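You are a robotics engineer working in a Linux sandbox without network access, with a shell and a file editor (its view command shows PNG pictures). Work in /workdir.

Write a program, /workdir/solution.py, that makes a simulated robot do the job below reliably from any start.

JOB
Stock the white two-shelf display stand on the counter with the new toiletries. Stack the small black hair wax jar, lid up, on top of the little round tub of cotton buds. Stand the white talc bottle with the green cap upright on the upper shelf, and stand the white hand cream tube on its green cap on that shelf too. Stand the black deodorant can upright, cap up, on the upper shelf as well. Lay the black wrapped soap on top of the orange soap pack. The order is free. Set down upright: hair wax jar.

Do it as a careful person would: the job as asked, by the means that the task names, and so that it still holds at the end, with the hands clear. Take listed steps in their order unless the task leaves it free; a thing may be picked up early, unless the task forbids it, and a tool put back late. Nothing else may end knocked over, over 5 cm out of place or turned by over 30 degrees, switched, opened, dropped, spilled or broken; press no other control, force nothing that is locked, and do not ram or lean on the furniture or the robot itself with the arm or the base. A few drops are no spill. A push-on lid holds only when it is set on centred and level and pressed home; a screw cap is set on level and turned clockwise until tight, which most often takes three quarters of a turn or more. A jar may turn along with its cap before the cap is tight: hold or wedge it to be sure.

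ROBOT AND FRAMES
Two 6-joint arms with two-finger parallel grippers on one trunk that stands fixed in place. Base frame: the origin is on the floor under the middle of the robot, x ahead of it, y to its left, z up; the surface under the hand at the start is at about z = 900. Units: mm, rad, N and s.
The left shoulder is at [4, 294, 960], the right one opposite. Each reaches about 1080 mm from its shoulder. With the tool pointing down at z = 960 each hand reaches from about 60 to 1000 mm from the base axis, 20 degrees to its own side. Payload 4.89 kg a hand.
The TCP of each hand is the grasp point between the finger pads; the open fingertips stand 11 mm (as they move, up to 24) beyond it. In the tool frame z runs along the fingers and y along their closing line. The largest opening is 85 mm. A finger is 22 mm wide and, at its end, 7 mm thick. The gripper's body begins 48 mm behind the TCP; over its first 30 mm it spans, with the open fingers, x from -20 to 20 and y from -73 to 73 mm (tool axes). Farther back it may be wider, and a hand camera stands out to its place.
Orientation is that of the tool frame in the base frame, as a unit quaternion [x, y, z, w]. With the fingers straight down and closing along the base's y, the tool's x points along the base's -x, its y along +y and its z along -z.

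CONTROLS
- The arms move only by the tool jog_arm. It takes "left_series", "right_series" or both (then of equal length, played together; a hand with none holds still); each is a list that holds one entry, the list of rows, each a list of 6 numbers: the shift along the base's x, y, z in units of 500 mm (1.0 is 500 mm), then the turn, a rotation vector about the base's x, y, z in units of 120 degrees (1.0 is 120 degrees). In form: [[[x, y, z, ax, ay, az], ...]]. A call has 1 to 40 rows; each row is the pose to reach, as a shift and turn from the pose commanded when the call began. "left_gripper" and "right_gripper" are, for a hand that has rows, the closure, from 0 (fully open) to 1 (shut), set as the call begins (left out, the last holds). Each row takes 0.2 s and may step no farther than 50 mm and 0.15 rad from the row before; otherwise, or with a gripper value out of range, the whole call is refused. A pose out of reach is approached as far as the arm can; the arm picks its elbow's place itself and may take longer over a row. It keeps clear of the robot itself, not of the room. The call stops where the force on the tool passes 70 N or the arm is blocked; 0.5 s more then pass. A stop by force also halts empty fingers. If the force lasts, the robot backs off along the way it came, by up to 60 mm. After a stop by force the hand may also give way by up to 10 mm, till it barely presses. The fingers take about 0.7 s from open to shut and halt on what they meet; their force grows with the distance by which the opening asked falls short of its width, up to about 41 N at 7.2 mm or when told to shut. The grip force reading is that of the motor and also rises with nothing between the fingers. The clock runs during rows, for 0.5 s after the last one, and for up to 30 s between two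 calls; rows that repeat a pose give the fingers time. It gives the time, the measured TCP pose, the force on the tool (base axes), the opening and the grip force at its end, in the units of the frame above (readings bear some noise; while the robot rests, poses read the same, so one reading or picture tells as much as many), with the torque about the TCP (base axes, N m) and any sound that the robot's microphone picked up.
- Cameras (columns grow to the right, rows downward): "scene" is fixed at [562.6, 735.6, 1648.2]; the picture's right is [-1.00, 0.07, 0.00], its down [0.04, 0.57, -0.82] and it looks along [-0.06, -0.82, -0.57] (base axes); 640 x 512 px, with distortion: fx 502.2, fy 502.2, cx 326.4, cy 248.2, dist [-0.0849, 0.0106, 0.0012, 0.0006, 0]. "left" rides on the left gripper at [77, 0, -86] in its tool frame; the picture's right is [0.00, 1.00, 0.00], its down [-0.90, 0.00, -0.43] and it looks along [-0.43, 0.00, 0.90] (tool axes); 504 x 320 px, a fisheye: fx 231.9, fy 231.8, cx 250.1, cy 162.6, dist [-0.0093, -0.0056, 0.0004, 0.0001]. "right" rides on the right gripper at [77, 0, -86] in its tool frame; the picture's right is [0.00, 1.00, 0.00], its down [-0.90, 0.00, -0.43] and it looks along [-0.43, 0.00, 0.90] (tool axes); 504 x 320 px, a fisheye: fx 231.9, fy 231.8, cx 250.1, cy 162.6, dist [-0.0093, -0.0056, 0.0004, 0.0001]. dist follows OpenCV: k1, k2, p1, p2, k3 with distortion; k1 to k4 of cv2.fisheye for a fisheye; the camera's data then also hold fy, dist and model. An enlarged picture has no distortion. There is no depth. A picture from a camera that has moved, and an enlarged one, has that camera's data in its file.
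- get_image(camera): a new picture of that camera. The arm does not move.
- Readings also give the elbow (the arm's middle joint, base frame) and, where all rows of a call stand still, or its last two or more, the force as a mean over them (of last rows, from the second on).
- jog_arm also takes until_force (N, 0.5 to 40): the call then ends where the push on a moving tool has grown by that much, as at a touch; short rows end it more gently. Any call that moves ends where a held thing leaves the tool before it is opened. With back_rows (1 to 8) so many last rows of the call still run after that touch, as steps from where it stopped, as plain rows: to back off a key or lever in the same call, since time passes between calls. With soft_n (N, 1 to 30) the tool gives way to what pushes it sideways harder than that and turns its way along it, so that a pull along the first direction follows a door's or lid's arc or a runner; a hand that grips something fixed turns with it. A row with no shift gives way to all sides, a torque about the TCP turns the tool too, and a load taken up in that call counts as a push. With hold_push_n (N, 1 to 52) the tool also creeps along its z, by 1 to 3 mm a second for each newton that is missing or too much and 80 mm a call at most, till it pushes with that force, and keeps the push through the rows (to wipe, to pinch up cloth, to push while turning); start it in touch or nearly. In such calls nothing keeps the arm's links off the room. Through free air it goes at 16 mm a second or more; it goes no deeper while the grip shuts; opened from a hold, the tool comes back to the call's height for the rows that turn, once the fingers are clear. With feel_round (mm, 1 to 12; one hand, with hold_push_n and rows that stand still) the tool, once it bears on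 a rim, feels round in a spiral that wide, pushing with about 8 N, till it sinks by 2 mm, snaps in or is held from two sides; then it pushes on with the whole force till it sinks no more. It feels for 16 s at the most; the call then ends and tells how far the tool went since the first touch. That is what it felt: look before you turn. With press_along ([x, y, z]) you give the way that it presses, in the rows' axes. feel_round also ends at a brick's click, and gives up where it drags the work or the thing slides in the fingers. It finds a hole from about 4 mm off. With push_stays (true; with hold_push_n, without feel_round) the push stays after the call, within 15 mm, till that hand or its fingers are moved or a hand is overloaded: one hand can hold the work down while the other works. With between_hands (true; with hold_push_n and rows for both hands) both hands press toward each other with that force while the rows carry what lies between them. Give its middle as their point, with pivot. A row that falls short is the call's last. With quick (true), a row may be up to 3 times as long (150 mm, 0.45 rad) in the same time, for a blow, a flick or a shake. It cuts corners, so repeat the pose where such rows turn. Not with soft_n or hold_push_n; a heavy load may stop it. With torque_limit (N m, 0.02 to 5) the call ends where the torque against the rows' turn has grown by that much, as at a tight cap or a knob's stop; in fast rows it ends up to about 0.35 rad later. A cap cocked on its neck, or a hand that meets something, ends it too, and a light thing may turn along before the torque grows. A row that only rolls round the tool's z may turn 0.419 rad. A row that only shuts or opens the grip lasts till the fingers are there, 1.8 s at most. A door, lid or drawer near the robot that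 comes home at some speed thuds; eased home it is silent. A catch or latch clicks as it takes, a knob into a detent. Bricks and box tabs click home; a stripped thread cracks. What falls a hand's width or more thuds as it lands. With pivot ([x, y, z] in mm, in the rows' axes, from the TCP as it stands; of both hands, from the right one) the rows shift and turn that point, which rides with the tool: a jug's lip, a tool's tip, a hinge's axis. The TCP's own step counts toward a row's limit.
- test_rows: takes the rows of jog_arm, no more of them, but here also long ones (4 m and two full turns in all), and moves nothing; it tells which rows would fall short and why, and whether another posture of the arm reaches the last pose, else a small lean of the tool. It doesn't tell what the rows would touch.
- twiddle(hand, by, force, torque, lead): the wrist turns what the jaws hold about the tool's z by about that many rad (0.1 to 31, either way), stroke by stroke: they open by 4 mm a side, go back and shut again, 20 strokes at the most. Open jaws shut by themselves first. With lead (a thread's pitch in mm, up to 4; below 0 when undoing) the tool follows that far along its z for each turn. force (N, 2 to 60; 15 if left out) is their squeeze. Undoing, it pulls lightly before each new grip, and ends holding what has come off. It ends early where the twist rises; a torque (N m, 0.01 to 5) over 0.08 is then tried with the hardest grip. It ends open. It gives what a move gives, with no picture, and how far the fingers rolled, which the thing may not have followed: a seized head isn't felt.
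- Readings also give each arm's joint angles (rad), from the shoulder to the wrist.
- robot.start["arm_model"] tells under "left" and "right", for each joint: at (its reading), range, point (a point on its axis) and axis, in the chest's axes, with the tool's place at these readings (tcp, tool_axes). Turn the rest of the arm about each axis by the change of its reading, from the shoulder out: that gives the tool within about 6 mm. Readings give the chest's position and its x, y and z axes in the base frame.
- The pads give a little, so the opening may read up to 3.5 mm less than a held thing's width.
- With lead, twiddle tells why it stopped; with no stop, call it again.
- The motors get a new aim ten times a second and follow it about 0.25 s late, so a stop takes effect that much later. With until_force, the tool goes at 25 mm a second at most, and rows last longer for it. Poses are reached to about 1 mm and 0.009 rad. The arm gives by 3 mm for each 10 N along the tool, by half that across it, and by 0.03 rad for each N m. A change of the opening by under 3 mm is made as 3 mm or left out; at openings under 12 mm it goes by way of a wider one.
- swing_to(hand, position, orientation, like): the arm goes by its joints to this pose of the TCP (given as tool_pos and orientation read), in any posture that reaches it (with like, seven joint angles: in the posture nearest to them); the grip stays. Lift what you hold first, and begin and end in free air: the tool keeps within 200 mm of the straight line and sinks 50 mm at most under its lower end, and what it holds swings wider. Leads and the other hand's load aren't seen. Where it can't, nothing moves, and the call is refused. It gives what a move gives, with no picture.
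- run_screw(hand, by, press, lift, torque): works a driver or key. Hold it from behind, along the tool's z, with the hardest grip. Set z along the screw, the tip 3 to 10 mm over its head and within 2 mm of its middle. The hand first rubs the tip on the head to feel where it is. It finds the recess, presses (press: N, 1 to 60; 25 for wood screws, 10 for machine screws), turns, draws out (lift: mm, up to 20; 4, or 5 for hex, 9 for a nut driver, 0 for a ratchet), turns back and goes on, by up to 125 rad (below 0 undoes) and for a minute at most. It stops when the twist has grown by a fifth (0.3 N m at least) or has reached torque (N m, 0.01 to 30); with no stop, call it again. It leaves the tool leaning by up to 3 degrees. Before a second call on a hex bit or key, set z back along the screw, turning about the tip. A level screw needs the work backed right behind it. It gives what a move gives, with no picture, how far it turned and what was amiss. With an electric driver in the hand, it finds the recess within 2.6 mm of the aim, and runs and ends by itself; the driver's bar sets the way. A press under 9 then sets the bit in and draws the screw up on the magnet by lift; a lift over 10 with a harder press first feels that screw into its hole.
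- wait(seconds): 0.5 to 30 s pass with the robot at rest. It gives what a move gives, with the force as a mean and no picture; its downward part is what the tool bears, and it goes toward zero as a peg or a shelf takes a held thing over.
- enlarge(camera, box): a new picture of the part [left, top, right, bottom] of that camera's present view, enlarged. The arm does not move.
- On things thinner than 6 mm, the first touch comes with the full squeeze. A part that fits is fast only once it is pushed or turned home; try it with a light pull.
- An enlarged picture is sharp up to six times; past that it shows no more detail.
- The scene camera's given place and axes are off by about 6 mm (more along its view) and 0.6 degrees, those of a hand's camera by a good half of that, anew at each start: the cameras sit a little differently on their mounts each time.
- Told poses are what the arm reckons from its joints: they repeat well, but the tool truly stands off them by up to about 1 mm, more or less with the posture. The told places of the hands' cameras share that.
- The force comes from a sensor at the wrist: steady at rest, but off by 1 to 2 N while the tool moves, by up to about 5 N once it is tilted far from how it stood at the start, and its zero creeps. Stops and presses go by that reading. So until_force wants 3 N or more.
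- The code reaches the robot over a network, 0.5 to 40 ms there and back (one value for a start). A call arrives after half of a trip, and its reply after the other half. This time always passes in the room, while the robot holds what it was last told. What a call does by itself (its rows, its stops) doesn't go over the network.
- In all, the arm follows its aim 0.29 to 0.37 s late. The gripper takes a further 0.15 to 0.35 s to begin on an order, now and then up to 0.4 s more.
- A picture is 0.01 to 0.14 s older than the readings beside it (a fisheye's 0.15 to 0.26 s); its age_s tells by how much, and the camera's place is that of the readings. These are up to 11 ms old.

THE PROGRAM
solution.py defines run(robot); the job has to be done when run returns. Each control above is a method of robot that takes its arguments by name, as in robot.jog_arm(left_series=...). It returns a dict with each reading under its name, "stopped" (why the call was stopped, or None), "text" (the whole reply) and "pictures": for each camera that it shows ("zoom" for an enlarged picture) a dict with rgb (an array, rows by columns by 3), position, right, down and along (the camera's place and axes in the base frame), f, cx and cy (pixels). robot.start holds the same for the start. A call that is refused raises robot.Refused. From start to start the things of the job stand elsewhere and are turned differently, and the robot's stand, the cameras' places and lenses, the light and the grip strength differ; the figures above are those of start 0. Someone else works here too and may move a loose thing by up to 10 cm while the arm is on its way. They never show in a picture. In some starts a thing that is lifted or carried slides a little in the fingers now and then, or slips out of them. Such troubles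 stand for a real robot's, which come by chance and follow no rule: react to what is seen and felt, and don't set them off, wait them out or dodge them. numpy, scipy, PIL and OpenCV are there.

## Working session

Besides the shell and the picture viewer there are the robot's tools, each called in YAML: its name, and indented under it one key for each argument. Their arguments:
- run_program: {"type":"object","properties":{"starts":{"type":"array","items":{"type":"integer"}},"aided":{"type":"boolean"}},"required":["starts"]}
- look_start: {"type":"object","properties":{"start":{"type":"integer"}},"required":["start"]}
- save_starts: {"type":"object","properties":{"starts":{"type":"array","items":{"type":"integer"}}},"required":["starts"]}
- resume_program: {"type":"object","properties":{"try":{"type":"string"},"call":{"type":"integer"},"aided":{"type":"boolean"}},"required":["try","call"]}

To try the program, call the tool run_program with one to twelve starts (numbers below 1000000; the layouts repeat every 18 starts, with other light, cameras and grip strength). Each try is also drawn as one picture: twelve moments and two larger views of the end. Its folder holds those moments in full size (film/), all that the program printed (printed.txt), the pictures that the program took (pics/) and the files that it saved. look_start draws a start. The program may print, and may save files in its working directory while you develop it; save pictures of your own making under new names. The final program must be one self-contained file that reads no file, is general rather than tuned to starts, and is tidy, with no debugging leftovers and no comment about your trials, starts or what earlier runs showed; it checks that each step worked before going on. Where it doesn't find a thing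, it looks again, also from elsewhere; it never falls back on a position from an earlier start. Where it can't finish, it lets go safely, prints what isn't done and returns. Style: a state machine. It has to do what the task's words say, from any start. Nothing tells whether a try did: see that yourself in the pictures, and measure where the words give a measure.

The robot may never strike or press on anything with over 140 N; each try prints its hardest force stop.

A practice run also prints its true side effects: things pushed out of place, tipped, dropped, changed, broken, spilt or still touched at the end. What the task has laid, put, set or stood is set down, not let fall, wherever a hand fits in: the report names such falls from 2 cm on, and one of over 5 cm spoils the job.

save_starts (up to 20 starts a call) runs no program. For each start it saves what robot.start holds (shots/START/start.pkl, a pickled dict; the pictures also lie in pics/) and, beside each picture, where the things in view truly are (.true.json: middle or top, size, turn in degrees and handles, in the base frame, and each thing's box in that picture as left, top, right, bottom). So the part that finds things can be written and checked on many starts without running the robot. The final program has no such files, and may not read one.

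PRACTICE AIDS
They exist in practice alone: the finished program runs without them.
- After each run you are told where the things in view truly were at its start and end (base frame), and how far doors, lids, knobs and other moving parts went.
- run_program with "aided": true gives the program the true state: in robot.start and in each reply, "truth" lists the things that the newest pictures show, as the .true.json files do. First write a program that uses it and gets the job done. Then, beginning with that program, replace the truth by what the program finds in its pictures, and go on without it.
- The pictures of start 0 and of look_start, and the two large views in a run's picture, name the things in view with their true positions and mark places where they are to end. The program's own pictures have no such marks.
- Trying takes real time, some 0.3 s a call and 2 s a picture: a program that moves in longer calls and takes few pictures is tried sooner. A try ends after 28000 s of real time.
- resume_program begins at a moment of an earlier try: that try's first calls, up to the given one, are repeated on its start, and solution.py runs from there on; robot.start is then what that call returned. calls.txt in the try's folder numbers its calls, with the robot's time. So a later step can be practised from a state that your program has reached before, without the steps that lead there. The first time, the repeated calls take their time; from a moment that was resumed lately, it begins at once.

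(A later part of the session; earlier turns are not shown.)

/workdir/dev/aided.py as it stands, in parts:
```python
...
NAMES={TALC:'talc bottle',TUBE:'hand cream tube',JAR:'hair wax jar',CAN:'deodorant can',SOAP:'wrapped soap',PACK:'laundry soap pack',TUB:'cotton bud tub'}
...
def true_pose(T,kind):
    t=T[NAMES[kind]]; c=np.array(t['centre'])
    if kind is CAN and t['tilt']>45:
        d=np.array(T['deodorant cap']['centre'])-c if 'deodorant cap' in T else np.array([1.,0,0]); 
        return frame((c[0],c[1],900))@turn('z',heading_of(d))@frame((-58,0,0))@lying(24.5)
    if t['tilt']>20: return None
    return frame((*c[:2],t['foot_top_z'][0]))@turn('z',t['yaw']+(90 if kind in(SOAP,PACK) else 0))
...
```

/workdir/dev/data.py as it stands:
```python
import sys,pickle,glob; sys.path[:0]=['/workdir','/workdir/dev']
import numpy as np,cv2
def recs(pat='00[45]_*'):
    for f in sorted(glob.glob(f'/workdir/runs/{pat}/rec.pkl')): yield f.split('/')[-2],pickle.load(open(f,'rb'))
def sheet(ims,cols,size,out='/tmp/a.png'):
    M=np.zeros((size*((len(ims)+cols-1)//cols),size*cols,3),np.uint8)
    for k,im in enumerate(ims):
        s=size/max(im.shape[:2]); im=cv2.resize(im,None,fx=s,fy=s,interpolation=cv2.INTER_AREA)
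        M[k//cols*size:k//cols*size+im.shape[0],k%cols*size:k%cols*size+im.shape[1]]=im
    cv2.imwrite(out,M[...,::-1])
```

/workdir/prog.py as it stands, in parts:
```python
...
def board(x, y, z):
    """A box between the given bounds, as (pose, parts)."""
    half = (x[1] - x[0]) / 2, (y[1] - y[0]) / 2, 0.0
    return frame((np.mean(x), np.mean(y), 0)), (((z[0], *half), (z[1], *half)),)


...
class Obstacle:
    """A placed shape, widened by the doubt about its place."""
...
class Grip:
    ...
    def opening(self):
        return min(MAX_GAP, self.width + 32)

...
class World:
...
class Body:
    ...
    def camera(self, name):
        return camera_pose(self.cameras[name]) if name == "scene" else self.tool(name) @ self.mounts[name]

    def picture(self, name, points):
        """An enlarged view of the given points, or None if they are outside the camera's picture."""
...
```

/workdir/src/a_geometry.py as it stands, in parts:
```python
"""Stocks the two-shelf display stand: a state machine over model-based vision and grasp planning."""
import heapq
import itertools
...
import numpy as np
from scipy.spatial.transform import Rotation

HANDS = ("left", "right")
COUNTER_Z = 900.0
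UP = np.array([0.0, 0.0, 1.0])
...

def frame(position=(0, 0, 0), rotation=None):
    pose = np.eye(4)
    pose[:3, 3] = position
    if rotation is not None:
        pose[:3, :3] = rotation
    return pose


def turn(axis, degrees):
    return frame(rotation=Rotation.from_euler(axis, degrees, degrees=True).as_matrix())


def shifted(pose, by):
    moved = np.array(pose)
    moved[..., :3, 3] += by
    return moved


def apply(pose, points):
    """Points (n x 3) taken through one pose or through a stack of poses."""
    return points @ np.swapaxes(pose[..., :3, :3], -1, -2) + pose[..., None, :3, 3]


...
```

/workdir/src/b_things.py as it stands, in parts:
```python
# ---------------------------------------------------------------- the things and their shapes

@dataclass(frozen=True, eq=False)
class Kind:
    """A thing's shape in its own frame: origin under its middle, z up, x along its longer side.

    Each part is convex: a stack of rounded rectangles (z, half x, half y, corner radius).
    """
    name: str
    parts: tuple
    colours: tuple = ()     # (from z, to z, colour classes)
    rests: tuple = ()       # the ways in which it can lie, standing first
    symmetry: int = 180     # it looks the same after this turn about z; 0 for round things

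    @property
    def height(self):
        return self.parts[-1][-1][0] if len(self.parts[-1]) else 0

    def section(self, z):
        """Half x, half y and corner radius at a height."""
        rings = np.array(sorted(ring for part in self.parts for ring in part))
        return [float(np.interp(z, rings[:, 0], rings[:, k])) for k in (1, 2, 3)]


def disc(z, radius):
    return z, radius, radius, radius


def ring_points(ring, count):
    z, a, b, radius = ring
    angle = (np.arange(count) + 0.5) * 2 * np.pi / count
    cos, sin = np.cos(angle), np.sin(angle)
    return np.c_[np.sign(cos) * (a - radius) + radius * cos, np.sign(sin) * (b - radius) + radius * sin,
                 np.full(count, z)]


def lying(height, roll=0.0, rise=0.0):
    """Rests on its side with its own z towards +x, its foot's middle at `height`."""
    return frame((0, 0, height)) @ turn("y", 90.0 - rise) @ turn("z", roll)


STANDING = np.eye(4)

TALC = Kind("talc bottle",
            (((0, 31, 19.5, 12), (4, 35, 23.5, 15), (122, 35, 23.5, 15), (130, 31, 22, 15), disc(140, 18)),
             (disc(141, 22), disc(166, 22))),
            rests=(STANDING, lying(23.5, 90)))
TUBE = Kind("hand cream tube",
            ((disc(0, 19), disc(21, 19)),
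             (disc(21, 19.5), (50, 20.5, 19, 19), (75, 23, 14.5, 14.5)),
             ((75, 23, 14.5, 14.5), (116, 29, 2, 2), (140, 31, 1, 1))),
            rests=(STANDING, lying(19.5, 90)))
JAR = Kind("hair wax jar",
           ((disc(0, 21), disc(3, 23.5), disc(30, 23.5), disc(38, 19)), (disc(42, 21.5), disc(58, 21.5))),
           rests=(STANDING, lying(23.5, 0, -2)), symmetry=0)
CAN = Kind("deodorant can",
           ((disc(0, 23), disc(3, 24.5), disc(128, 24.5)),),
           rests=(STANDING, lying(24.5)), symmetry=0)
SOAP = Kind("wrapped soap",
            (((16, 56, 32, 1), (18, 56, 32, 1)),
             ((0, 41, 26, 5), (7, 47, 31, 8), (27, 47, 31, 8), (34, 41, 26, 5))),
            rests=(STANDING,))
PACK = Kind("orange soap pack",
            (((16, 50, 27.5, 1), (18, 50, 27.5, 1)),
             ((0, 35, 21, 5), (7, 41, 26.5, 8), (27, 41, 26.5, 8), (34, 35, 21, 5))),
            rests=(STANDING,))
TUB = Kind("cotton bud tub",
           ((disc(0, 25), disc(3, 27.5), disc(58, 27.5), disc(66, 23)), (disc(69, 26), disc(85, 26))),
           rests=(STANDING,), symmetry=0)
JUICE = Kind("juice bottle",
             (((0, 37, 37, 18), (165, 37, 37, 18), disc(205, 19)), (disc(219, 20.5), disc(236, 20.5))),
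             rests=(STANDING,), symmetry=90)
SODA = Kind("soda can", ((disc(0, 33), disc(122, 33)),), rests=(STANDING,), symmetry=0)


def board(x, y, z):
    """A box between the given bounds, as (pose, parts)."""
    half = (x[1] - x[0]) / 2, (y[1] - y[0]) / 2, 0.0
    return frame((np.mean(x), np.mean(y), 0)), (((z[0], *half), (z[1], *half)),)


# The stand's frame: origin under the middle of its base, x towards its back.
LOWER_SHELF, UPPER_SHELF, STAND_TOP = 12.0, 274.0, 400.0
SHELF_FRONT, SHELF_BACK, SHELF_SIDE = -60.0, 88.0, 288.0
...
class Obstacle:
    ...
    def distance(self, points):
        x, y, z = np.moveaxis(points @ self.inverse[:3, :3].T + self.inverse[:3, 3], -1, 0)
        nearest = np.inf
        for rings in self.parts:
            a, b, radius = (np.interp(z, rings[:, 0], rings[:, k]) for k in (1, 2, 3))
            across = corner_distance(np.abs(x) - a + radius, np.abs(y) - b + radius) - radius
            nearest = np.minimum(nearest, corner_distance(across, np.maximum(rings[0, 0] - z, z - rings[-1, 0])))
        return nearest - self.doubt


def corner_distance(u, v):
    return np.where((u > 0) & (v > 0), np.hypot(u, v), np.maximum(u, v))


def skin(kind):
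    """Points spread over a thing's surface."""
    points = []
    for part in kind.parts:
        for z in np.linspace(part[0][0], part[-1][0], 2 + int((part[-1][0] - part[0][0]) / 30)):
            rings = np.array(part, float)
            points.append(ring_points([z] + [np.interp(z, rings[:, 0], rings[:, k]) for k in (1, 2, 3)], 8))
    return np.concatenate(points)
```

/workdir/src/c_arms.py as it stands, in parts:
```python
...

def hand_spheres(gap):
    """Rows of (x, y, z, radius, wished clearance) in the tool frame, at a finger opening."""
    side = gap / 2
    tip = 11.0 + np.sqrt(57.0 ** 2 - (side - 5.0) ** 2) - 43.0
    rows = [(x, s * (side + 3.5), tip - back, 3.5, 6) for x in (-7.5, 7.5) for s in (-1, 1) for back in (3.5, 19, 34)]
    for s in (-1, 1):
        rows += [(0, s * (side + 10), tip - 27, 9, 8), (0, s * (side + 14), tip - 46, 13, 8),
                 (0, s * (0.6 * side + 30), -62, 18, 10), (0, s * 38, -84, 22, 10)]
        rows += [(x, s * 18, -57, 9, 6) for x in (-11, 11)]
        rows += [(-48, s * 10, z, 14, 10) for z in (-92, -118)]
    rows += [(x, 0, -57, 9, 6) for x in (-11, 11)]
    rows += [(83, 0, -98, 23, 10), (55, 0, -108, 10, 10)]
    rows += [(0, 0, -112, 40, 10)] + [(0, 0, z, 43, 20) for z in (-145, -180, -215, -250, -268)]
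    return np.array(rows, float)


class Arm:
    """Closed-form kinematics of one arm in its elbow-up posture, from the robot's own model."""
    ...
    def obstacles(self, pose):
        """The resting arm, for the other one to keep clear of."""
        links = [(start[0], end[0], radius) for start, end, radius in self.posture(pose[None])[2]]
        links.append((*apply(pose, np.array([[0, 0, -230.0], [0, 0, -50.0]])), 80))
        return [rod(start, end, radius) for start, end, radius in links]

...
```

View /tmp/a.png

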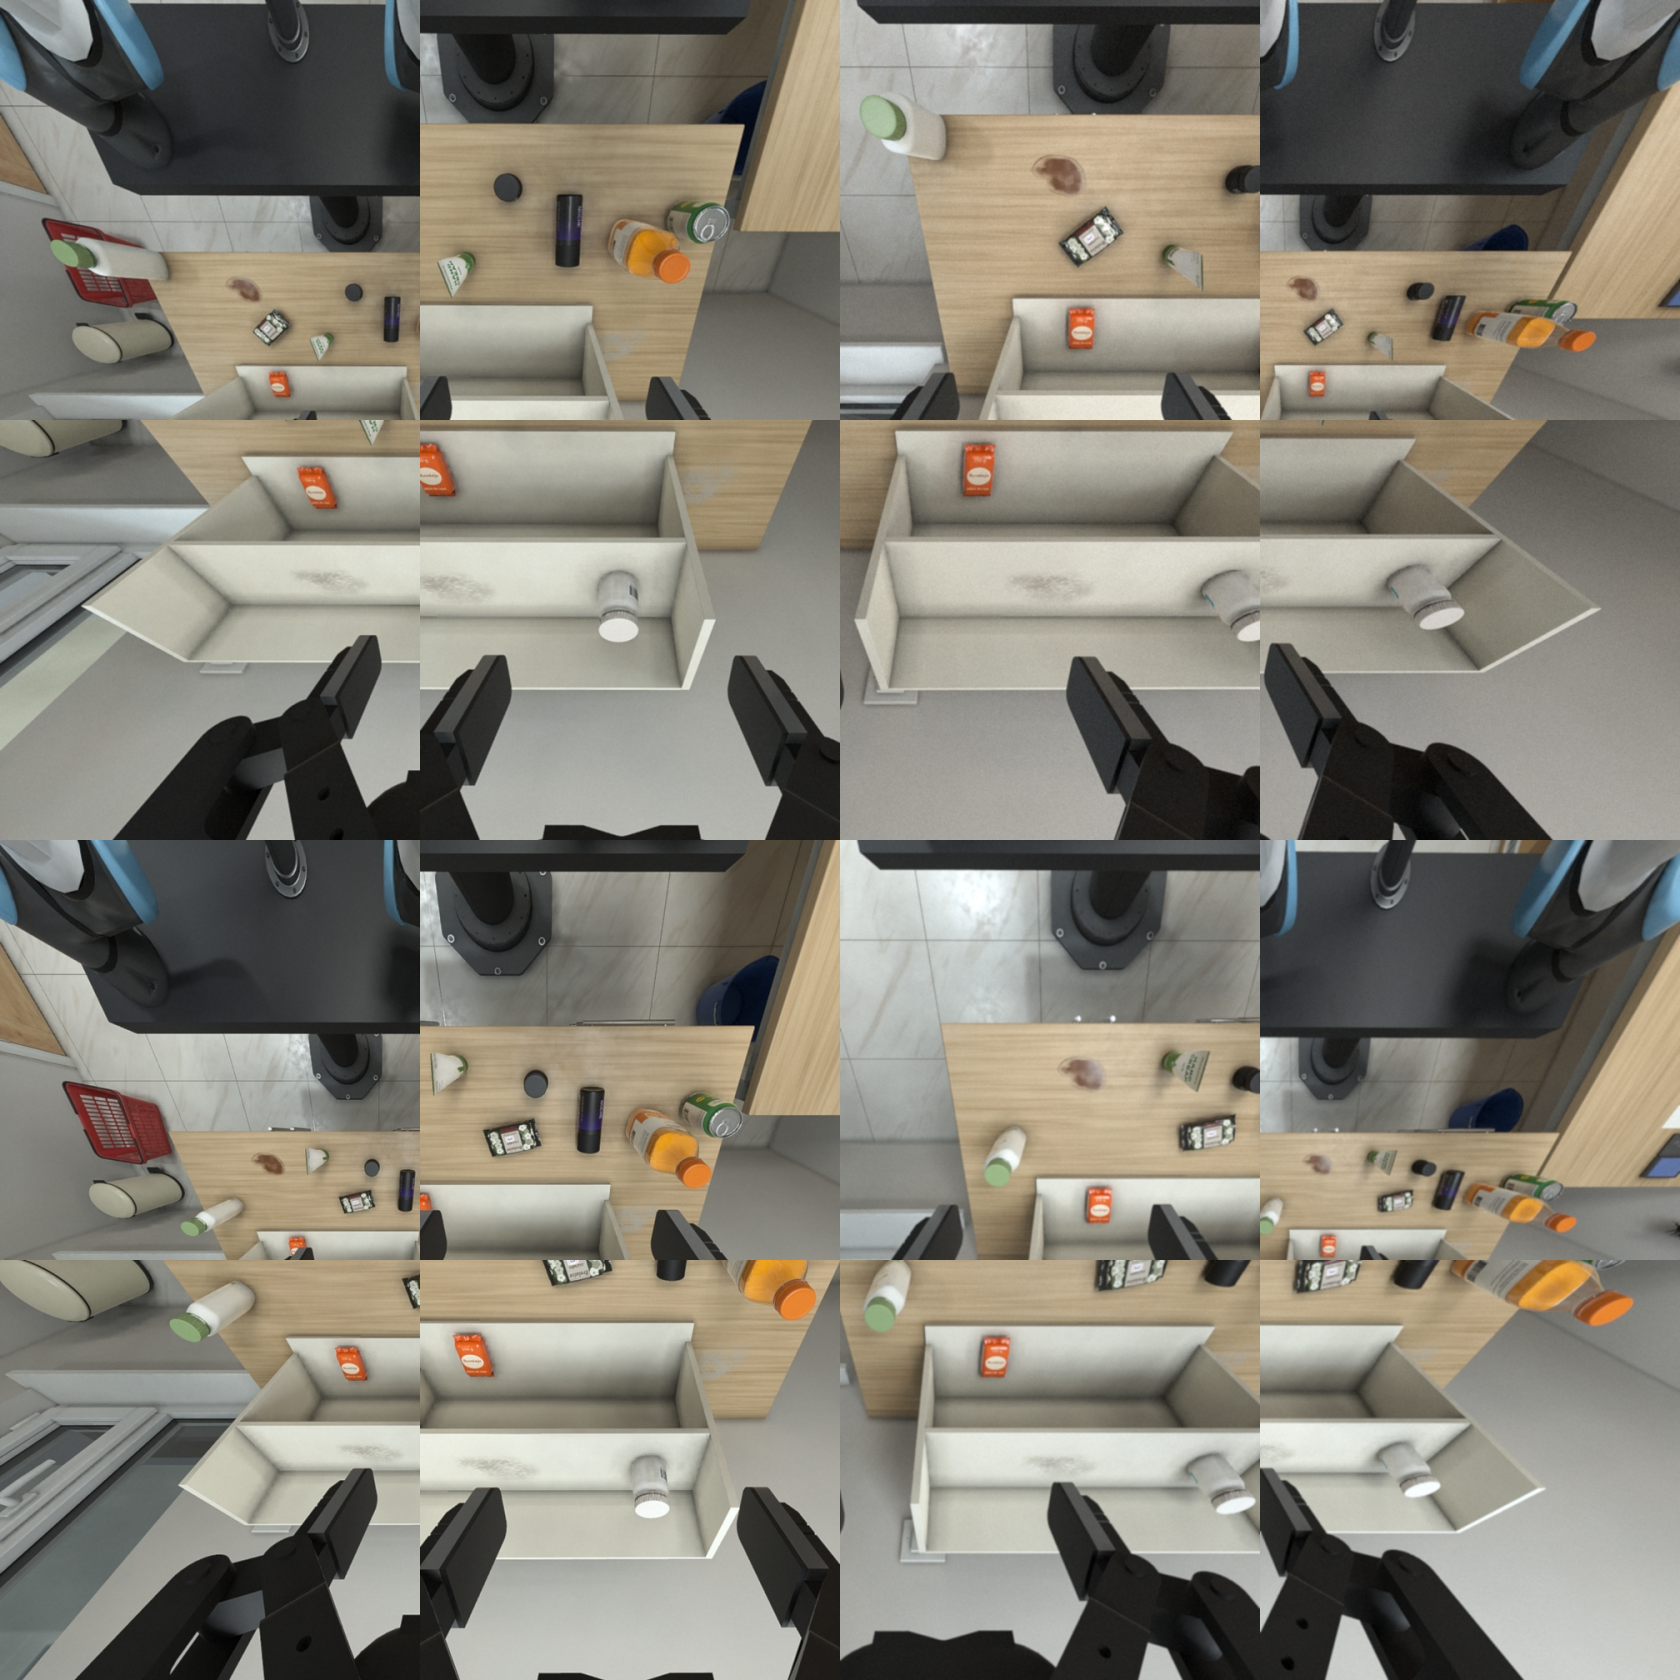

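```bash
cd /workdir && python3 - <<'E'
import re
p='src/b_things.py'; s=open(p).read()
s=s.replace('''# ---------------------------------------------------------------- the things and their shapes

''','''# ---------------------------------------------------------------- the things, their shapes and their colours

BLACK, PURPLE, GREEN, PALE_GREEN, ORANGE, WHITE, WOOD, UNSEEN = range(8)


''')
s=s.replace('''    colours: tuple = ()     # (from z, to z, colour classes)
    rests: tuple = ()       # the ways in which it can lie, standing first
''','''    colours: tuple          # bands from the foot up: (upper z, the share of each colour)
    mark: tuple             # the z of the part by which it is spotted, and that part's colours
    rests: tuple            # the ways in which it can lie, standing first
''')
s=s.replace('''        return self.parts[-1][-1][0] if len(self.parts[-1]) else 0''','''        return self.parts[-1][-1][0]''')
a=s.index('TALC = Kind'); b=s.index('def board')
s=s[:a]+'''TALC = Kind("talc bottle",
            (((0, 31, 19.5, 12), (4, 35, 23.5, 15), (122, 35, 23.5, 15), (130, 31, 22, 15), disc(140, 18)),
             (disc(141, 22), disc(166, 22))),
            ((70, {WHITE: 8, WOOD: 2}), (140, {WHITE: 9, WOOD: 1}), (166, {PALE_GREEN: 9, GREEN: 1})),
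            (155, PALE_GREEN, GREEN), (STANDING, lying(23.5, 90), lying(35)))
TUBE = Kind("hand cream tube",
            ((disc(0, 19), disc(21, 19)),
             (disc(21, 19.5), (50, 20.5, 19, 19), (75, 23, 14.5, 14.5)),
             ((75, 23, 14.5, 14.5), (116, 29, 2, 2), (140, 31, 1, 1))),
            ((32, {GREEN: 8, PALE_GREEN: 1, BLACK: 1}), (65, {GREEN: 4, PALE_GREEN: 1, WHITE: 5}),
             (140, {WHITE: 8, PALE_GREEN: 1, GREEN: 1})),
            (20, GREEN, PALE_GREEN), (STANDING, lying(19.5, 90)))
JAR = Kind("hair wax jar",
           ((disc(0, 21), disc(3, 23.5), disc(30, 23.5), disc(38, 19)), (disc(42, 21.5), disc(58, 21.5))),
           ((40, {BLACK: 1}), (58, {BLACK: 1})),
           (29, BLACK), (STANDING, lying(23.5, 0, -2), lying(58, 0, -90)), symmetry=0)
CAN = Kind("deodorant can",
           ((disc(0, 23), disc(3, 24.5), disc(128, 24.5)),),
           ((58, {BLACK: 9, PURPLE: 1}), (86, {PURPLE: 6, BLACK: 4}), (128, {BLACK: 1})),
           (64, BLACK, PURPLE), (STANDING, lying(24.5)), symmetry=0)
SOAP = Kind("wrapped soap",
            (((16, 56, 32, 1), (18, 56, 32, 1)),
             ((0, 41, 26, 5), (7, 47, 31, 8), (27, 47, 31, 8), (34, 41, 26, 5))),
            ((25, {BLACK: 8, WHITE: 2}), (34, {WHITE: 6, BLACK: 4})),
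            (25, BLACK), (STANDING,))
PACK = Kind("orange soap pack",
            (((16, 50, 27.5, 1), (18, 50, 27.5, 1)),
             ((0, 35, 21, 5), (7, 41, 26.5, 8), (27, 41, 26.5, 8), (34, 35, 21, 5))),
            ((25, {ORANGE: 1}), (34, {ORANGE: 7, WOOD: 3})),
            (25, ORANGE), (STANDING,))
TUB = Kind("cotton bud tub",
           ((disc(0, 25), disc(3, 27.5), disc(58, 27.5), disc(66, 23)), (disc(69, 26), disc(85, 26))),
           ((85, {WHITE: 1}),),
           (40, WHITE), (STANDING,), symmetry=0)
JUICE = Kind("juice bottle",
             (((0, 37, 37, 18), (165, 37, 37, 18), disc(205, 19)), (disc(219, 20.5), disc(236, 20.5))),
             ((205, {ORANGE: 5, WHITE: 3, WOOD: 2}), (236, {ORANGE: 1})),
             (228, ORANGE), (STANDING,), symmetry=90)
SODA = Kind("soda can", ((disc(0, 33), disc(122, 33)),),
            ((121, {GREEN: 6, WHITE: 4}), (122, {WHITE: 1})),
            (70, GREEN, PALE_GREEN), (STANDING,), symmetry=0)


'''+s[b:]
s=s.replace('''        return nearest - self.doubt

''','''        return nearest - self.doubt

    def hit(self, origin, rays):
        """How many times each ray's length lies between the origin and the parts' boxes."""
        origin = self.inverse[:3, :3] @ origin + self.inverse[:3, 3]
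        rays = rays @ self.inverse[:3, :3].T + 1e-9
        nearest = np.inf
        for rings in self.parts:
            a, b = rings[:, 1:3].max(axis=0)
            low, high = ([-a, -b, rings[0, 0]] - origin) / rays, ([a, b, rings[-1, 0]] - origin) / rays
            enter, leave = np.minimum(low, high).max(axis=-1), np.maximum(low, high).min(axis=-1)
            nearest = np.minimum(nearest, np.where((enter < leave) & (enter > 0), enter, np.inf))
        return nearest

''',1)
a=s.index('def skin(kind)')
s=s[:a]+'''@functools.cache
def skin(kind, spacing=30, count=8):
    """Points spread over a thing's surface, and their outward normals."""
    points, normals = [], []
    for part in kind.parts:
        rings = np.array(part, float)
        for z in np.linspace(part[0][0], part[-1][0], 2 + int((part[-1][0] - part[0][0]) / spacing)):
            a, b, radius = (np.interp(z, rings[:, 0], rings[:, k]) for k in (1, 2, 3))
            points.append(ring_points((z, a, b, radius), count))
            normals.append(ring_points(disc(0, 1), count))
    return np.concatenate(points), np.concatenate(normals)


'''
open(p,'w').write(s)
p='src/a_geometry.py'; s=open(p).read()
s=s.replace('import heapq','import functools\nimport heapq'); open(p,'w').write(s)
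E
grep -n "skin" src/*.py
```

```text
src/b_things.py:145:def skin(kind, spacing=30, count=8):
src/d_planning.py:82:    return apply(np.linalg.inv(inside), skin(kind))
```

```bash
cd /workdir && python3 - <<'E'
p='src/b_things.py'; s=open(p).read()
a=s.index('@functools.cache\ndef skin(')
s=s[:a]+'''def slices(part, spacing):
    """A part's rings at even heights from its foot to its top."""
    rings = np.array(part, float)
    heights = np.linspace(rings[0, 0], rings[-1, 0], 2 + int((rings[-1, 0] - rings[0, 0]) / spacing))
    return np.c_[(heights, *(np.interp(heights, rings[:, 0], rings[:, k]) for k in (1, 2, 3)))]


@functools.cache
def skin(kind):
    """A few points that span a thing's surface."""
    return np.concatenate([ring_points(ring, 8) for part in kind.parts for ring in slices(part, 30)])


@functools.cache
def patches(kind):
    """Points spread evenly over a thing's surface, their normals, and their colour bands."""
    around = ring_points(disc(0, 1), 10)
    points, normals = [], []
    for part in kind.parts:
        rings = slices(part, 12)
        for lower, upper in zip(rings, rings[1:]):
            z, a, b, radius = (lower + upper) / 2
            points.append(np.clip(1.4 * around, -1, 1) * [a - radius, b - radius, 0] + radius * around + z * UP)
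            slope = np.abs(around[:, :2]) @ (lower - upper)[1:3] / (upper[0] - lower[0])
            normals.append((around + slope[:, None] * UP) / np.hypot(1, slope)[:, None])
    for (z, a, b, _), way in ((min(ring for part in kind.parts for ring in part), -UP), (kind.parts[-1][-1], UP)):
        points += [around * [a, b, 0] * share + z * UP for share in (0.4, 0.8)]
        normals += [np.tile(way, (10, 1))] * 2
    points = np.concatenate(points)
    return points, np.concatenate(normals), np.searchsorted([top for top, _ in kind.colours], points[:, 2])


'''
open(p,'w').write(s)

p='src/c_arms.py'; s=open(p).read()
s=s.replace('''def hand_spheres(gap):
    """Rows of (x, y, z, radius, wished clearance) in the tool frame, at a finger opening."""
    side = gap / 2
    tip = 11.0 + np.sqrt(57.0 ** 2 - (side - 5.0) ** 2) - 43.0
''','''def fingertip(gap):
    return np.sqrt(57.0 ** 2 - (gap / 2 - 5.0) ** 2) - 32.0


def hand_boxes(pose, gap):
    """The palm and the fingers, as they hide things from a camera."""
    side, tip = gap / 2, fingertip(gap)
    boxes = [board((-24, 24), (-75, 75), (-80, -44))]
    for sign in (-1, 1):
        boxes += [board((-14, 14), np.sort(sign * np.array([side - 3, side + 11])), (-50, tip + 2)),
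                  board((-21, 21), np.sort(sign * np.array([side - 8, side + 34])), (-50, tip - 24))]
    return [Obstacle(pose @ place, parts) for place, parts in boxes]


def hand_spheres(gap):
    """Rows of (x, y, z, radius, wished clearance) in the tool frame, at a finger opening."""
    side, tip = gap / 2, fingertip(gap)
''')
open(p,'w').write(s)
E
cat > src/e_vision.py <<'E'
# ---------------------------------------------------------------- vision

def camera_pose(picture):
    return frame(picture["position"], np.array([picture["right"], picture["down"], picture["along"]], float).T)


def tones_of(rgb):
    """Log brightness, redness and blueness of each pixel."""
    red, green, blue = np.moveaxis(np.log(cv2.GaussianBlur(rgb.astype(np.float32), (0, 0), 0.9) + 10), -1, 0)
    return np.dstack([(red + green + blue) / 3, red - green, blue - green])


def colour_classes(tones, cast):
    light = tones[..., 0] - np.percentile(tones[..., 0], 80)
    red, blue = tones[..., 1] - cast[0], tones[..., 2] - cast[1]
    green = np.maximum(red, blue) < -0.06
    return np.select([green & (red < -0.21), green, (red > 0.3) & (blue < -0.3), (blue > 0.2) & (light < -0.4),
                      light < -0.8, 0.12 * red - 0.17 * blue < 0.022],
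                     [GREEN, PALE_GREEN, ORANGE, PURPLE, BLACK, WHITE], WOOD).astype(np.uint8)


def edge_field(tones):
    """For each pixel, the cosine and sine of twice the direction across its edge, scaled by the edge's clearness."""
    across, down = (cv2.Sobel(tones, cv2.CV_32F, *order, scale=0.125) * np.float32([1, 2, 2]) for order in ((1, 0), (0, 1)))
    xx, yy, xy = (cv2.GaussianBlur(np.sum(a * b, axis=2), (0, 0), 1.0) for a, b in ((across, across), (down, down), (across, down)))
    return np.dstack([xx - yy, 2 * xy]) / (xx + yy + 0.02 ** 2)[..., None]


class View:
    """An enlarged picture with its camera, and what hid parts of it."""
    COARSE = 4

    def __init__(self, picture, robot):
        self.pose = camera_pose(picture)
        self.eye, self.inverse = self.pose[:3, 3], np.linalg.inv(self.pose)
        self.focal, self.centre = picture["f"], np.array([picture["cx"], picture["cy"]])
        self.size = np.array(picture["rgb"].shape[1::-1])
        self.tones = tones_of(picture["rgb"])
        self.edges = edge_field(self.tones)
        self.colours = None
        grid = np.stack(np.meshgrid(*(np.arange(0, side + self.COARSE, self.COARSE) for side in self.size)), axis=-1)
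        self.rays = np.dstack([(grid - self.centre) / self.focal, np.ones(grid.shape[:2])]) @ self.pose[:3, :3].T
        self.clear = np.where(np.isfinite(self.depths(robot)), 0.0, np.inf)
        self.depth = self.clear

    def depths(self, obstacles):
        return np.min([np.full(self.rays.shape[:2], np.inf)] + [one.hit(self.eye, self.rays) for one in obstacles], axis=0)

    def hide_behind(self, obstacles):
        self.depth = np.minimum(self.clear, cv2.dilate(self.depths(obstacles), np.ones((3, 3))) + 12)

    def project(self, points):
        """Pixels and depths."""
        local = points @ self.inverse[:3, :3].T + self.inverse[:3, 3]
        return local[..., :2] / np.maximum(local[..., 2:], 1.0) * self.focal + self.centre, local[..., 2]

    def lookup(self, points):
        """Rows and columns of the points, and which of them are in sight."""
        pixels, depth = self.project(points)
        inside = np.clip(pixels, 2, self.size - 3)
        columns, rows = np.moveaxis((inside + 0.5).astype(int), -1, 0)
        limit = self.depth[(rows + self.COARSE // 2) // self.COARSE, (columns + self.COARSE // 2) // self.COARSE]
        return rows, columns, np.all(inside == pixels, axis=-1) & (depth > 20) & (depth < limit)

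    def colours_at(self, points):
        rows, columns, seen = self.lookup(points)
        return np.where(seen, self.colours[rows, columns], UNSEEN)

    def cast(self):
        """The camera's colour cast, judged by the wood of the counter below it."""
        rows, columns, seen = self.lookup(grid_points(np.arange(440, 660, 8), np.arange(-300, 300, 8), COUNTER_Z))
        return np.median(self.tones[rows[seen], columns[seen], 1:], axis=0) - [0.12, -0.17]

    def outline(self, kind, pose):
        """Points on a thing's outline as seen from here, and the outline's direction at them."""
        corners = [apply(pose, np.concatenate([ring_points(ring, 24) for ring in part])) for part in kind.parts]
        hulls = []
        for points in corners:
            pixels = self.project(points)[0].astype(np.float32)
            order = cv2.convexHull(pixels, returnPoints=False)[:, 0]
            hulls.append((points[np.r_[order, order[0]]], pixels[np.r_[order, order[0]]]))
        found, directions = [], []
        for loop, pixels in hulls:
            run = np.r_[0, np.cumsum(np.linalg.norm(np.diff(pixels, axis=0), axis=1))]
            at = np.arange(0, run[-1], 4.0 * self.focal / np.linalg.norm(loop.mean(axis=0) - self.eye))
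            points, ahead = (np.c_[tuple(np.interp(at + on, run, loop[:, k]) for k in range(3))] for on in (0, 0.01))
            spots, free = self.project(points)[0][:, None], np.ones(len(points), bool)
            for _, other in hulls:
                if other is not pixels:
                    side, to = np.diff(other, axis=0), spots - other[:-1]
                    free &= np.any(side[:, 0] * to[..., 1] < side[:, 1] * to[..., 0], axis=1)
            found.append(points[free])
            directions.append((ahead - points)[free])
        return np.concatenate(found), np.concatenate(directions)

    def edge_profiles(self, points, directions, pivot, offsets):
        """How well an edge fits at offsets (mm) across an outline, and how a shift and a turn move the outline."""
        seen = self.lookup(points)[2]
        points, directions = points[seen], directions[seen]
        if not len(points):
            return np.zeros((0, len(offsets))), np.zeros((0, 3))
        pixels, depth = self.project(points)
        along = self.project(points + directions)[0] - pixels
        normal = along[:, ::-1] * [1, -1] / np.linalg.norm(along, axis=1, keepdims=True)
        scale = self.focal / depth
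        spots = (pixels[:, None] + (normal * scale[:, None])[:, None] * offsets[:, None]).astype(np.float32)
        field = cv2.remap(self.edges, spots[..., 0], spots[..., 1], cv2.INTER_LINEAR)
        fit = field[..., 0] * (normal[:, :1] ** 2 - normal[:, 1:] ** 2) + field[..., 1] * 2 * normal[:, :1] * normal[:, 1:]
        moves = ([1, 0, 0], [0, 1, 0], np.radians(1) * np.cross(UP, points - pivot))
        rates = [np.sum((self.project(points + move)[0] - pixels) * normal, axis=1) / scale for move in moves]
        return fit, np.transpose(rates)


def grid_points(*axes):
    return np.stack(np.meshgrid(*axes, indexing="ij"), axis=-1).reshape(-1, len(axes)).astype(float)


def fit_outline(views, outline, pose, pivot, reaches, turning):
    """Slides and turns a pose on its support till its outline lies on edges; gives it with the share that does."""
    support = 0.0
    for reach in reaches:
        offsets = np.arange(-2.5 * reach, 2.5 * reach, 0.5)
        centre = apply(pose, pivot[None])[0]
        fits, rates = map(np.concatenate, zip(*(view.edge_profiles(*outline(view, pose), centre, offsets) for view in views)))
        if len(fits) < 12:
            return pose, 0.0
        steps = np.linspace(-reach, reach, 13)
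        moves = grid_points(steps, steps, steps * turning if turning else [0])
        widened = maximum_filter1d(fits, 3 + 2 * int(reach / 4), axis=1)
        index = np.clip((moves @ rates.T - offsets[0]) * 2 + 0.5, 0, len(offsets) - 1).astype(int)
        values = gaussian_filter1d(widened, 1.5, axis=1)[np.arange(len(fits)), index].mean(axis=1)
        best = np.argmax(values - 0.001 * np.linalg.norm(moves, axis=1))
        support = float(values[best])
        pose = frame(centre + [*moves[best, :2], 0]) @ turn("z", moves[best, 2]) @ shifted(pose, -centre)
    return pose, support


def colour_shares(views, kind, poses):
    """For each pose, how often each colour is seen on each of the thing's bands."""
    points, normals, bands = patches(kind)
    placed, facing = apply(poses, points), normals @ np.swapaxes(poses[:, :3, :3], 1, 2)
    slots = (np.arange(len(poses))[:, None] * len(kind.colours) + bands) * 8
    counts = np.zeros(len(poses) * len(kind.colours) * 8)
    for view in views:
        sight = view.eye - placed
        squareness = np.sum(sight * facing, axis=2) / np.linalg.norm(sight, axis=2)
        counts += np.bincount((slots + view.colours_at(placed)).ravel(), np.clip(squareness - 0.15, 0, 1).ravel(), len(counts))
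    return counts.reshape(len(poses), -1, 8)[..., :UNSEEN]


def colour_match(views, kind, poses):
    """How well the colours at each pose are the thing's, from 0 to 1."""
    expected = np.array([[shares.get(colour, 0) for colour in range(UNSEEN)] for _, shares in kind.colours], float)
    counts = colour_shares(views, kind, poses)
    totals = counts.sum(axis=2)
    likeness = np.sqrt(counts * expected / expected.sum(axis=1, keepdims=True)).sum(axis=2) / np.sqrt(totals + 1e-9)
    trust = totals / (totals + 0.5)
    return np.prod(trust * likeness + (1 - trust) * 0.6, axis=1) ** (1 / len(expected))


E
sed -i 's/^from scipy.spatial.transform import Rotation/from scipy.ndimage import gaussian_filter1d, maximum_filter1d\nfrom scipy.spatial.transform import Rotation/' src/a_geometry.py
cat > dev/vdata.py <<'E'
from data import *
from prog import *
from aided import true_pose,NAMES
START=pickle.load(open('/workdir/shots/0/start.pkl','rb')); ARMS={h:Arm(START,h) for h in HANDS}
def mkview(x,cast=None):
    cam,pic=x['raw'][:2]; robot=[]
    for h in HANDS: robot+=hand_boxes(x['tools'][h],x['gaps'][h])+ARMS[h].obstacles(x['tools'][h])[:None if h!=cam else 0]
    v=View(pic,robot); v.cam=cam; v.rgb=pic['rgb']; v.tag=x['tag']
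    if cast is not None: v.colours=colour_classes(v.tones,cast[cam])
    return v
def casts(r): return {x['raw'][0]:mkview(x).cast() for x in (r[1],r[2])}
def world_of(T):
    W=World(); x,y,_=T['upper display shelf']['top']; W.stand=frame((x-16,y,900))
    W.things[JUICE]=frame((x-256,y+360,900))@turn('z',-100); W.things[SODA]=frame((x-296,y+445,900))
    for k in NAMES:
        p=true_pose(T,k)
        if p is not None: W.things[k]=p
    return W
PAL=np.array([(0,0,0),(160,0,255),(0,130,0),(130,255,130),(255,120,0),(255,255,255),(200,160,110),(255,0,0)],np.uint8)
E
python3 dev/build.py; cat > /tmp/v1.py <<'E'
import sys; sys.path[:0]=['/workdir','/workdir/dev']
from vdata import *
ims=[]
for n,r in list(recs('007_start3[68]'))+list(recs('005_start22')):
    c=casts(r); print(c)
    for x in ([r[i] for i in(1,2,5)] if n<'006' and 0 or n>'006' else [x for x in r if x['tag'].split()[0] in('aim','between')][:12:2]):
        v=mkview(x,c); W=world_of(x['truth']); im=v.rgb.copy()
        m=cv2.resize((v.clear==0).astype(np.uint8),None,fx=4,fy=4,interpolation=cv2.INTER_NEAREST)[2:506,2:506]>0
        im[m,0]=120
        for k,p in W.things.items():
            for q in v.project(v.outline(k,p)[0])[0]: cv2.circle(im,tuple(int(round(a)) for a in np.clip(q,-9,999)),1,(0,255,255),-1)
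        ims+=[im,PAL[v.colours]]
sheet(ims,6,320)
E
python3 /tmp/v1.py
```

```text
{'left': array([-0.01814615, -0.04575379]), 'right': array([-0.0039798 , -0.03124245])}
{'left': array([ 0.00161303, -0.02428682]), 'right': array([ 0.03701008, -0.01812132])}
{'left': array([ 0.00108898, -0.00888021]), 'right': array([-0.0118519 ,  0.00565164])}
```

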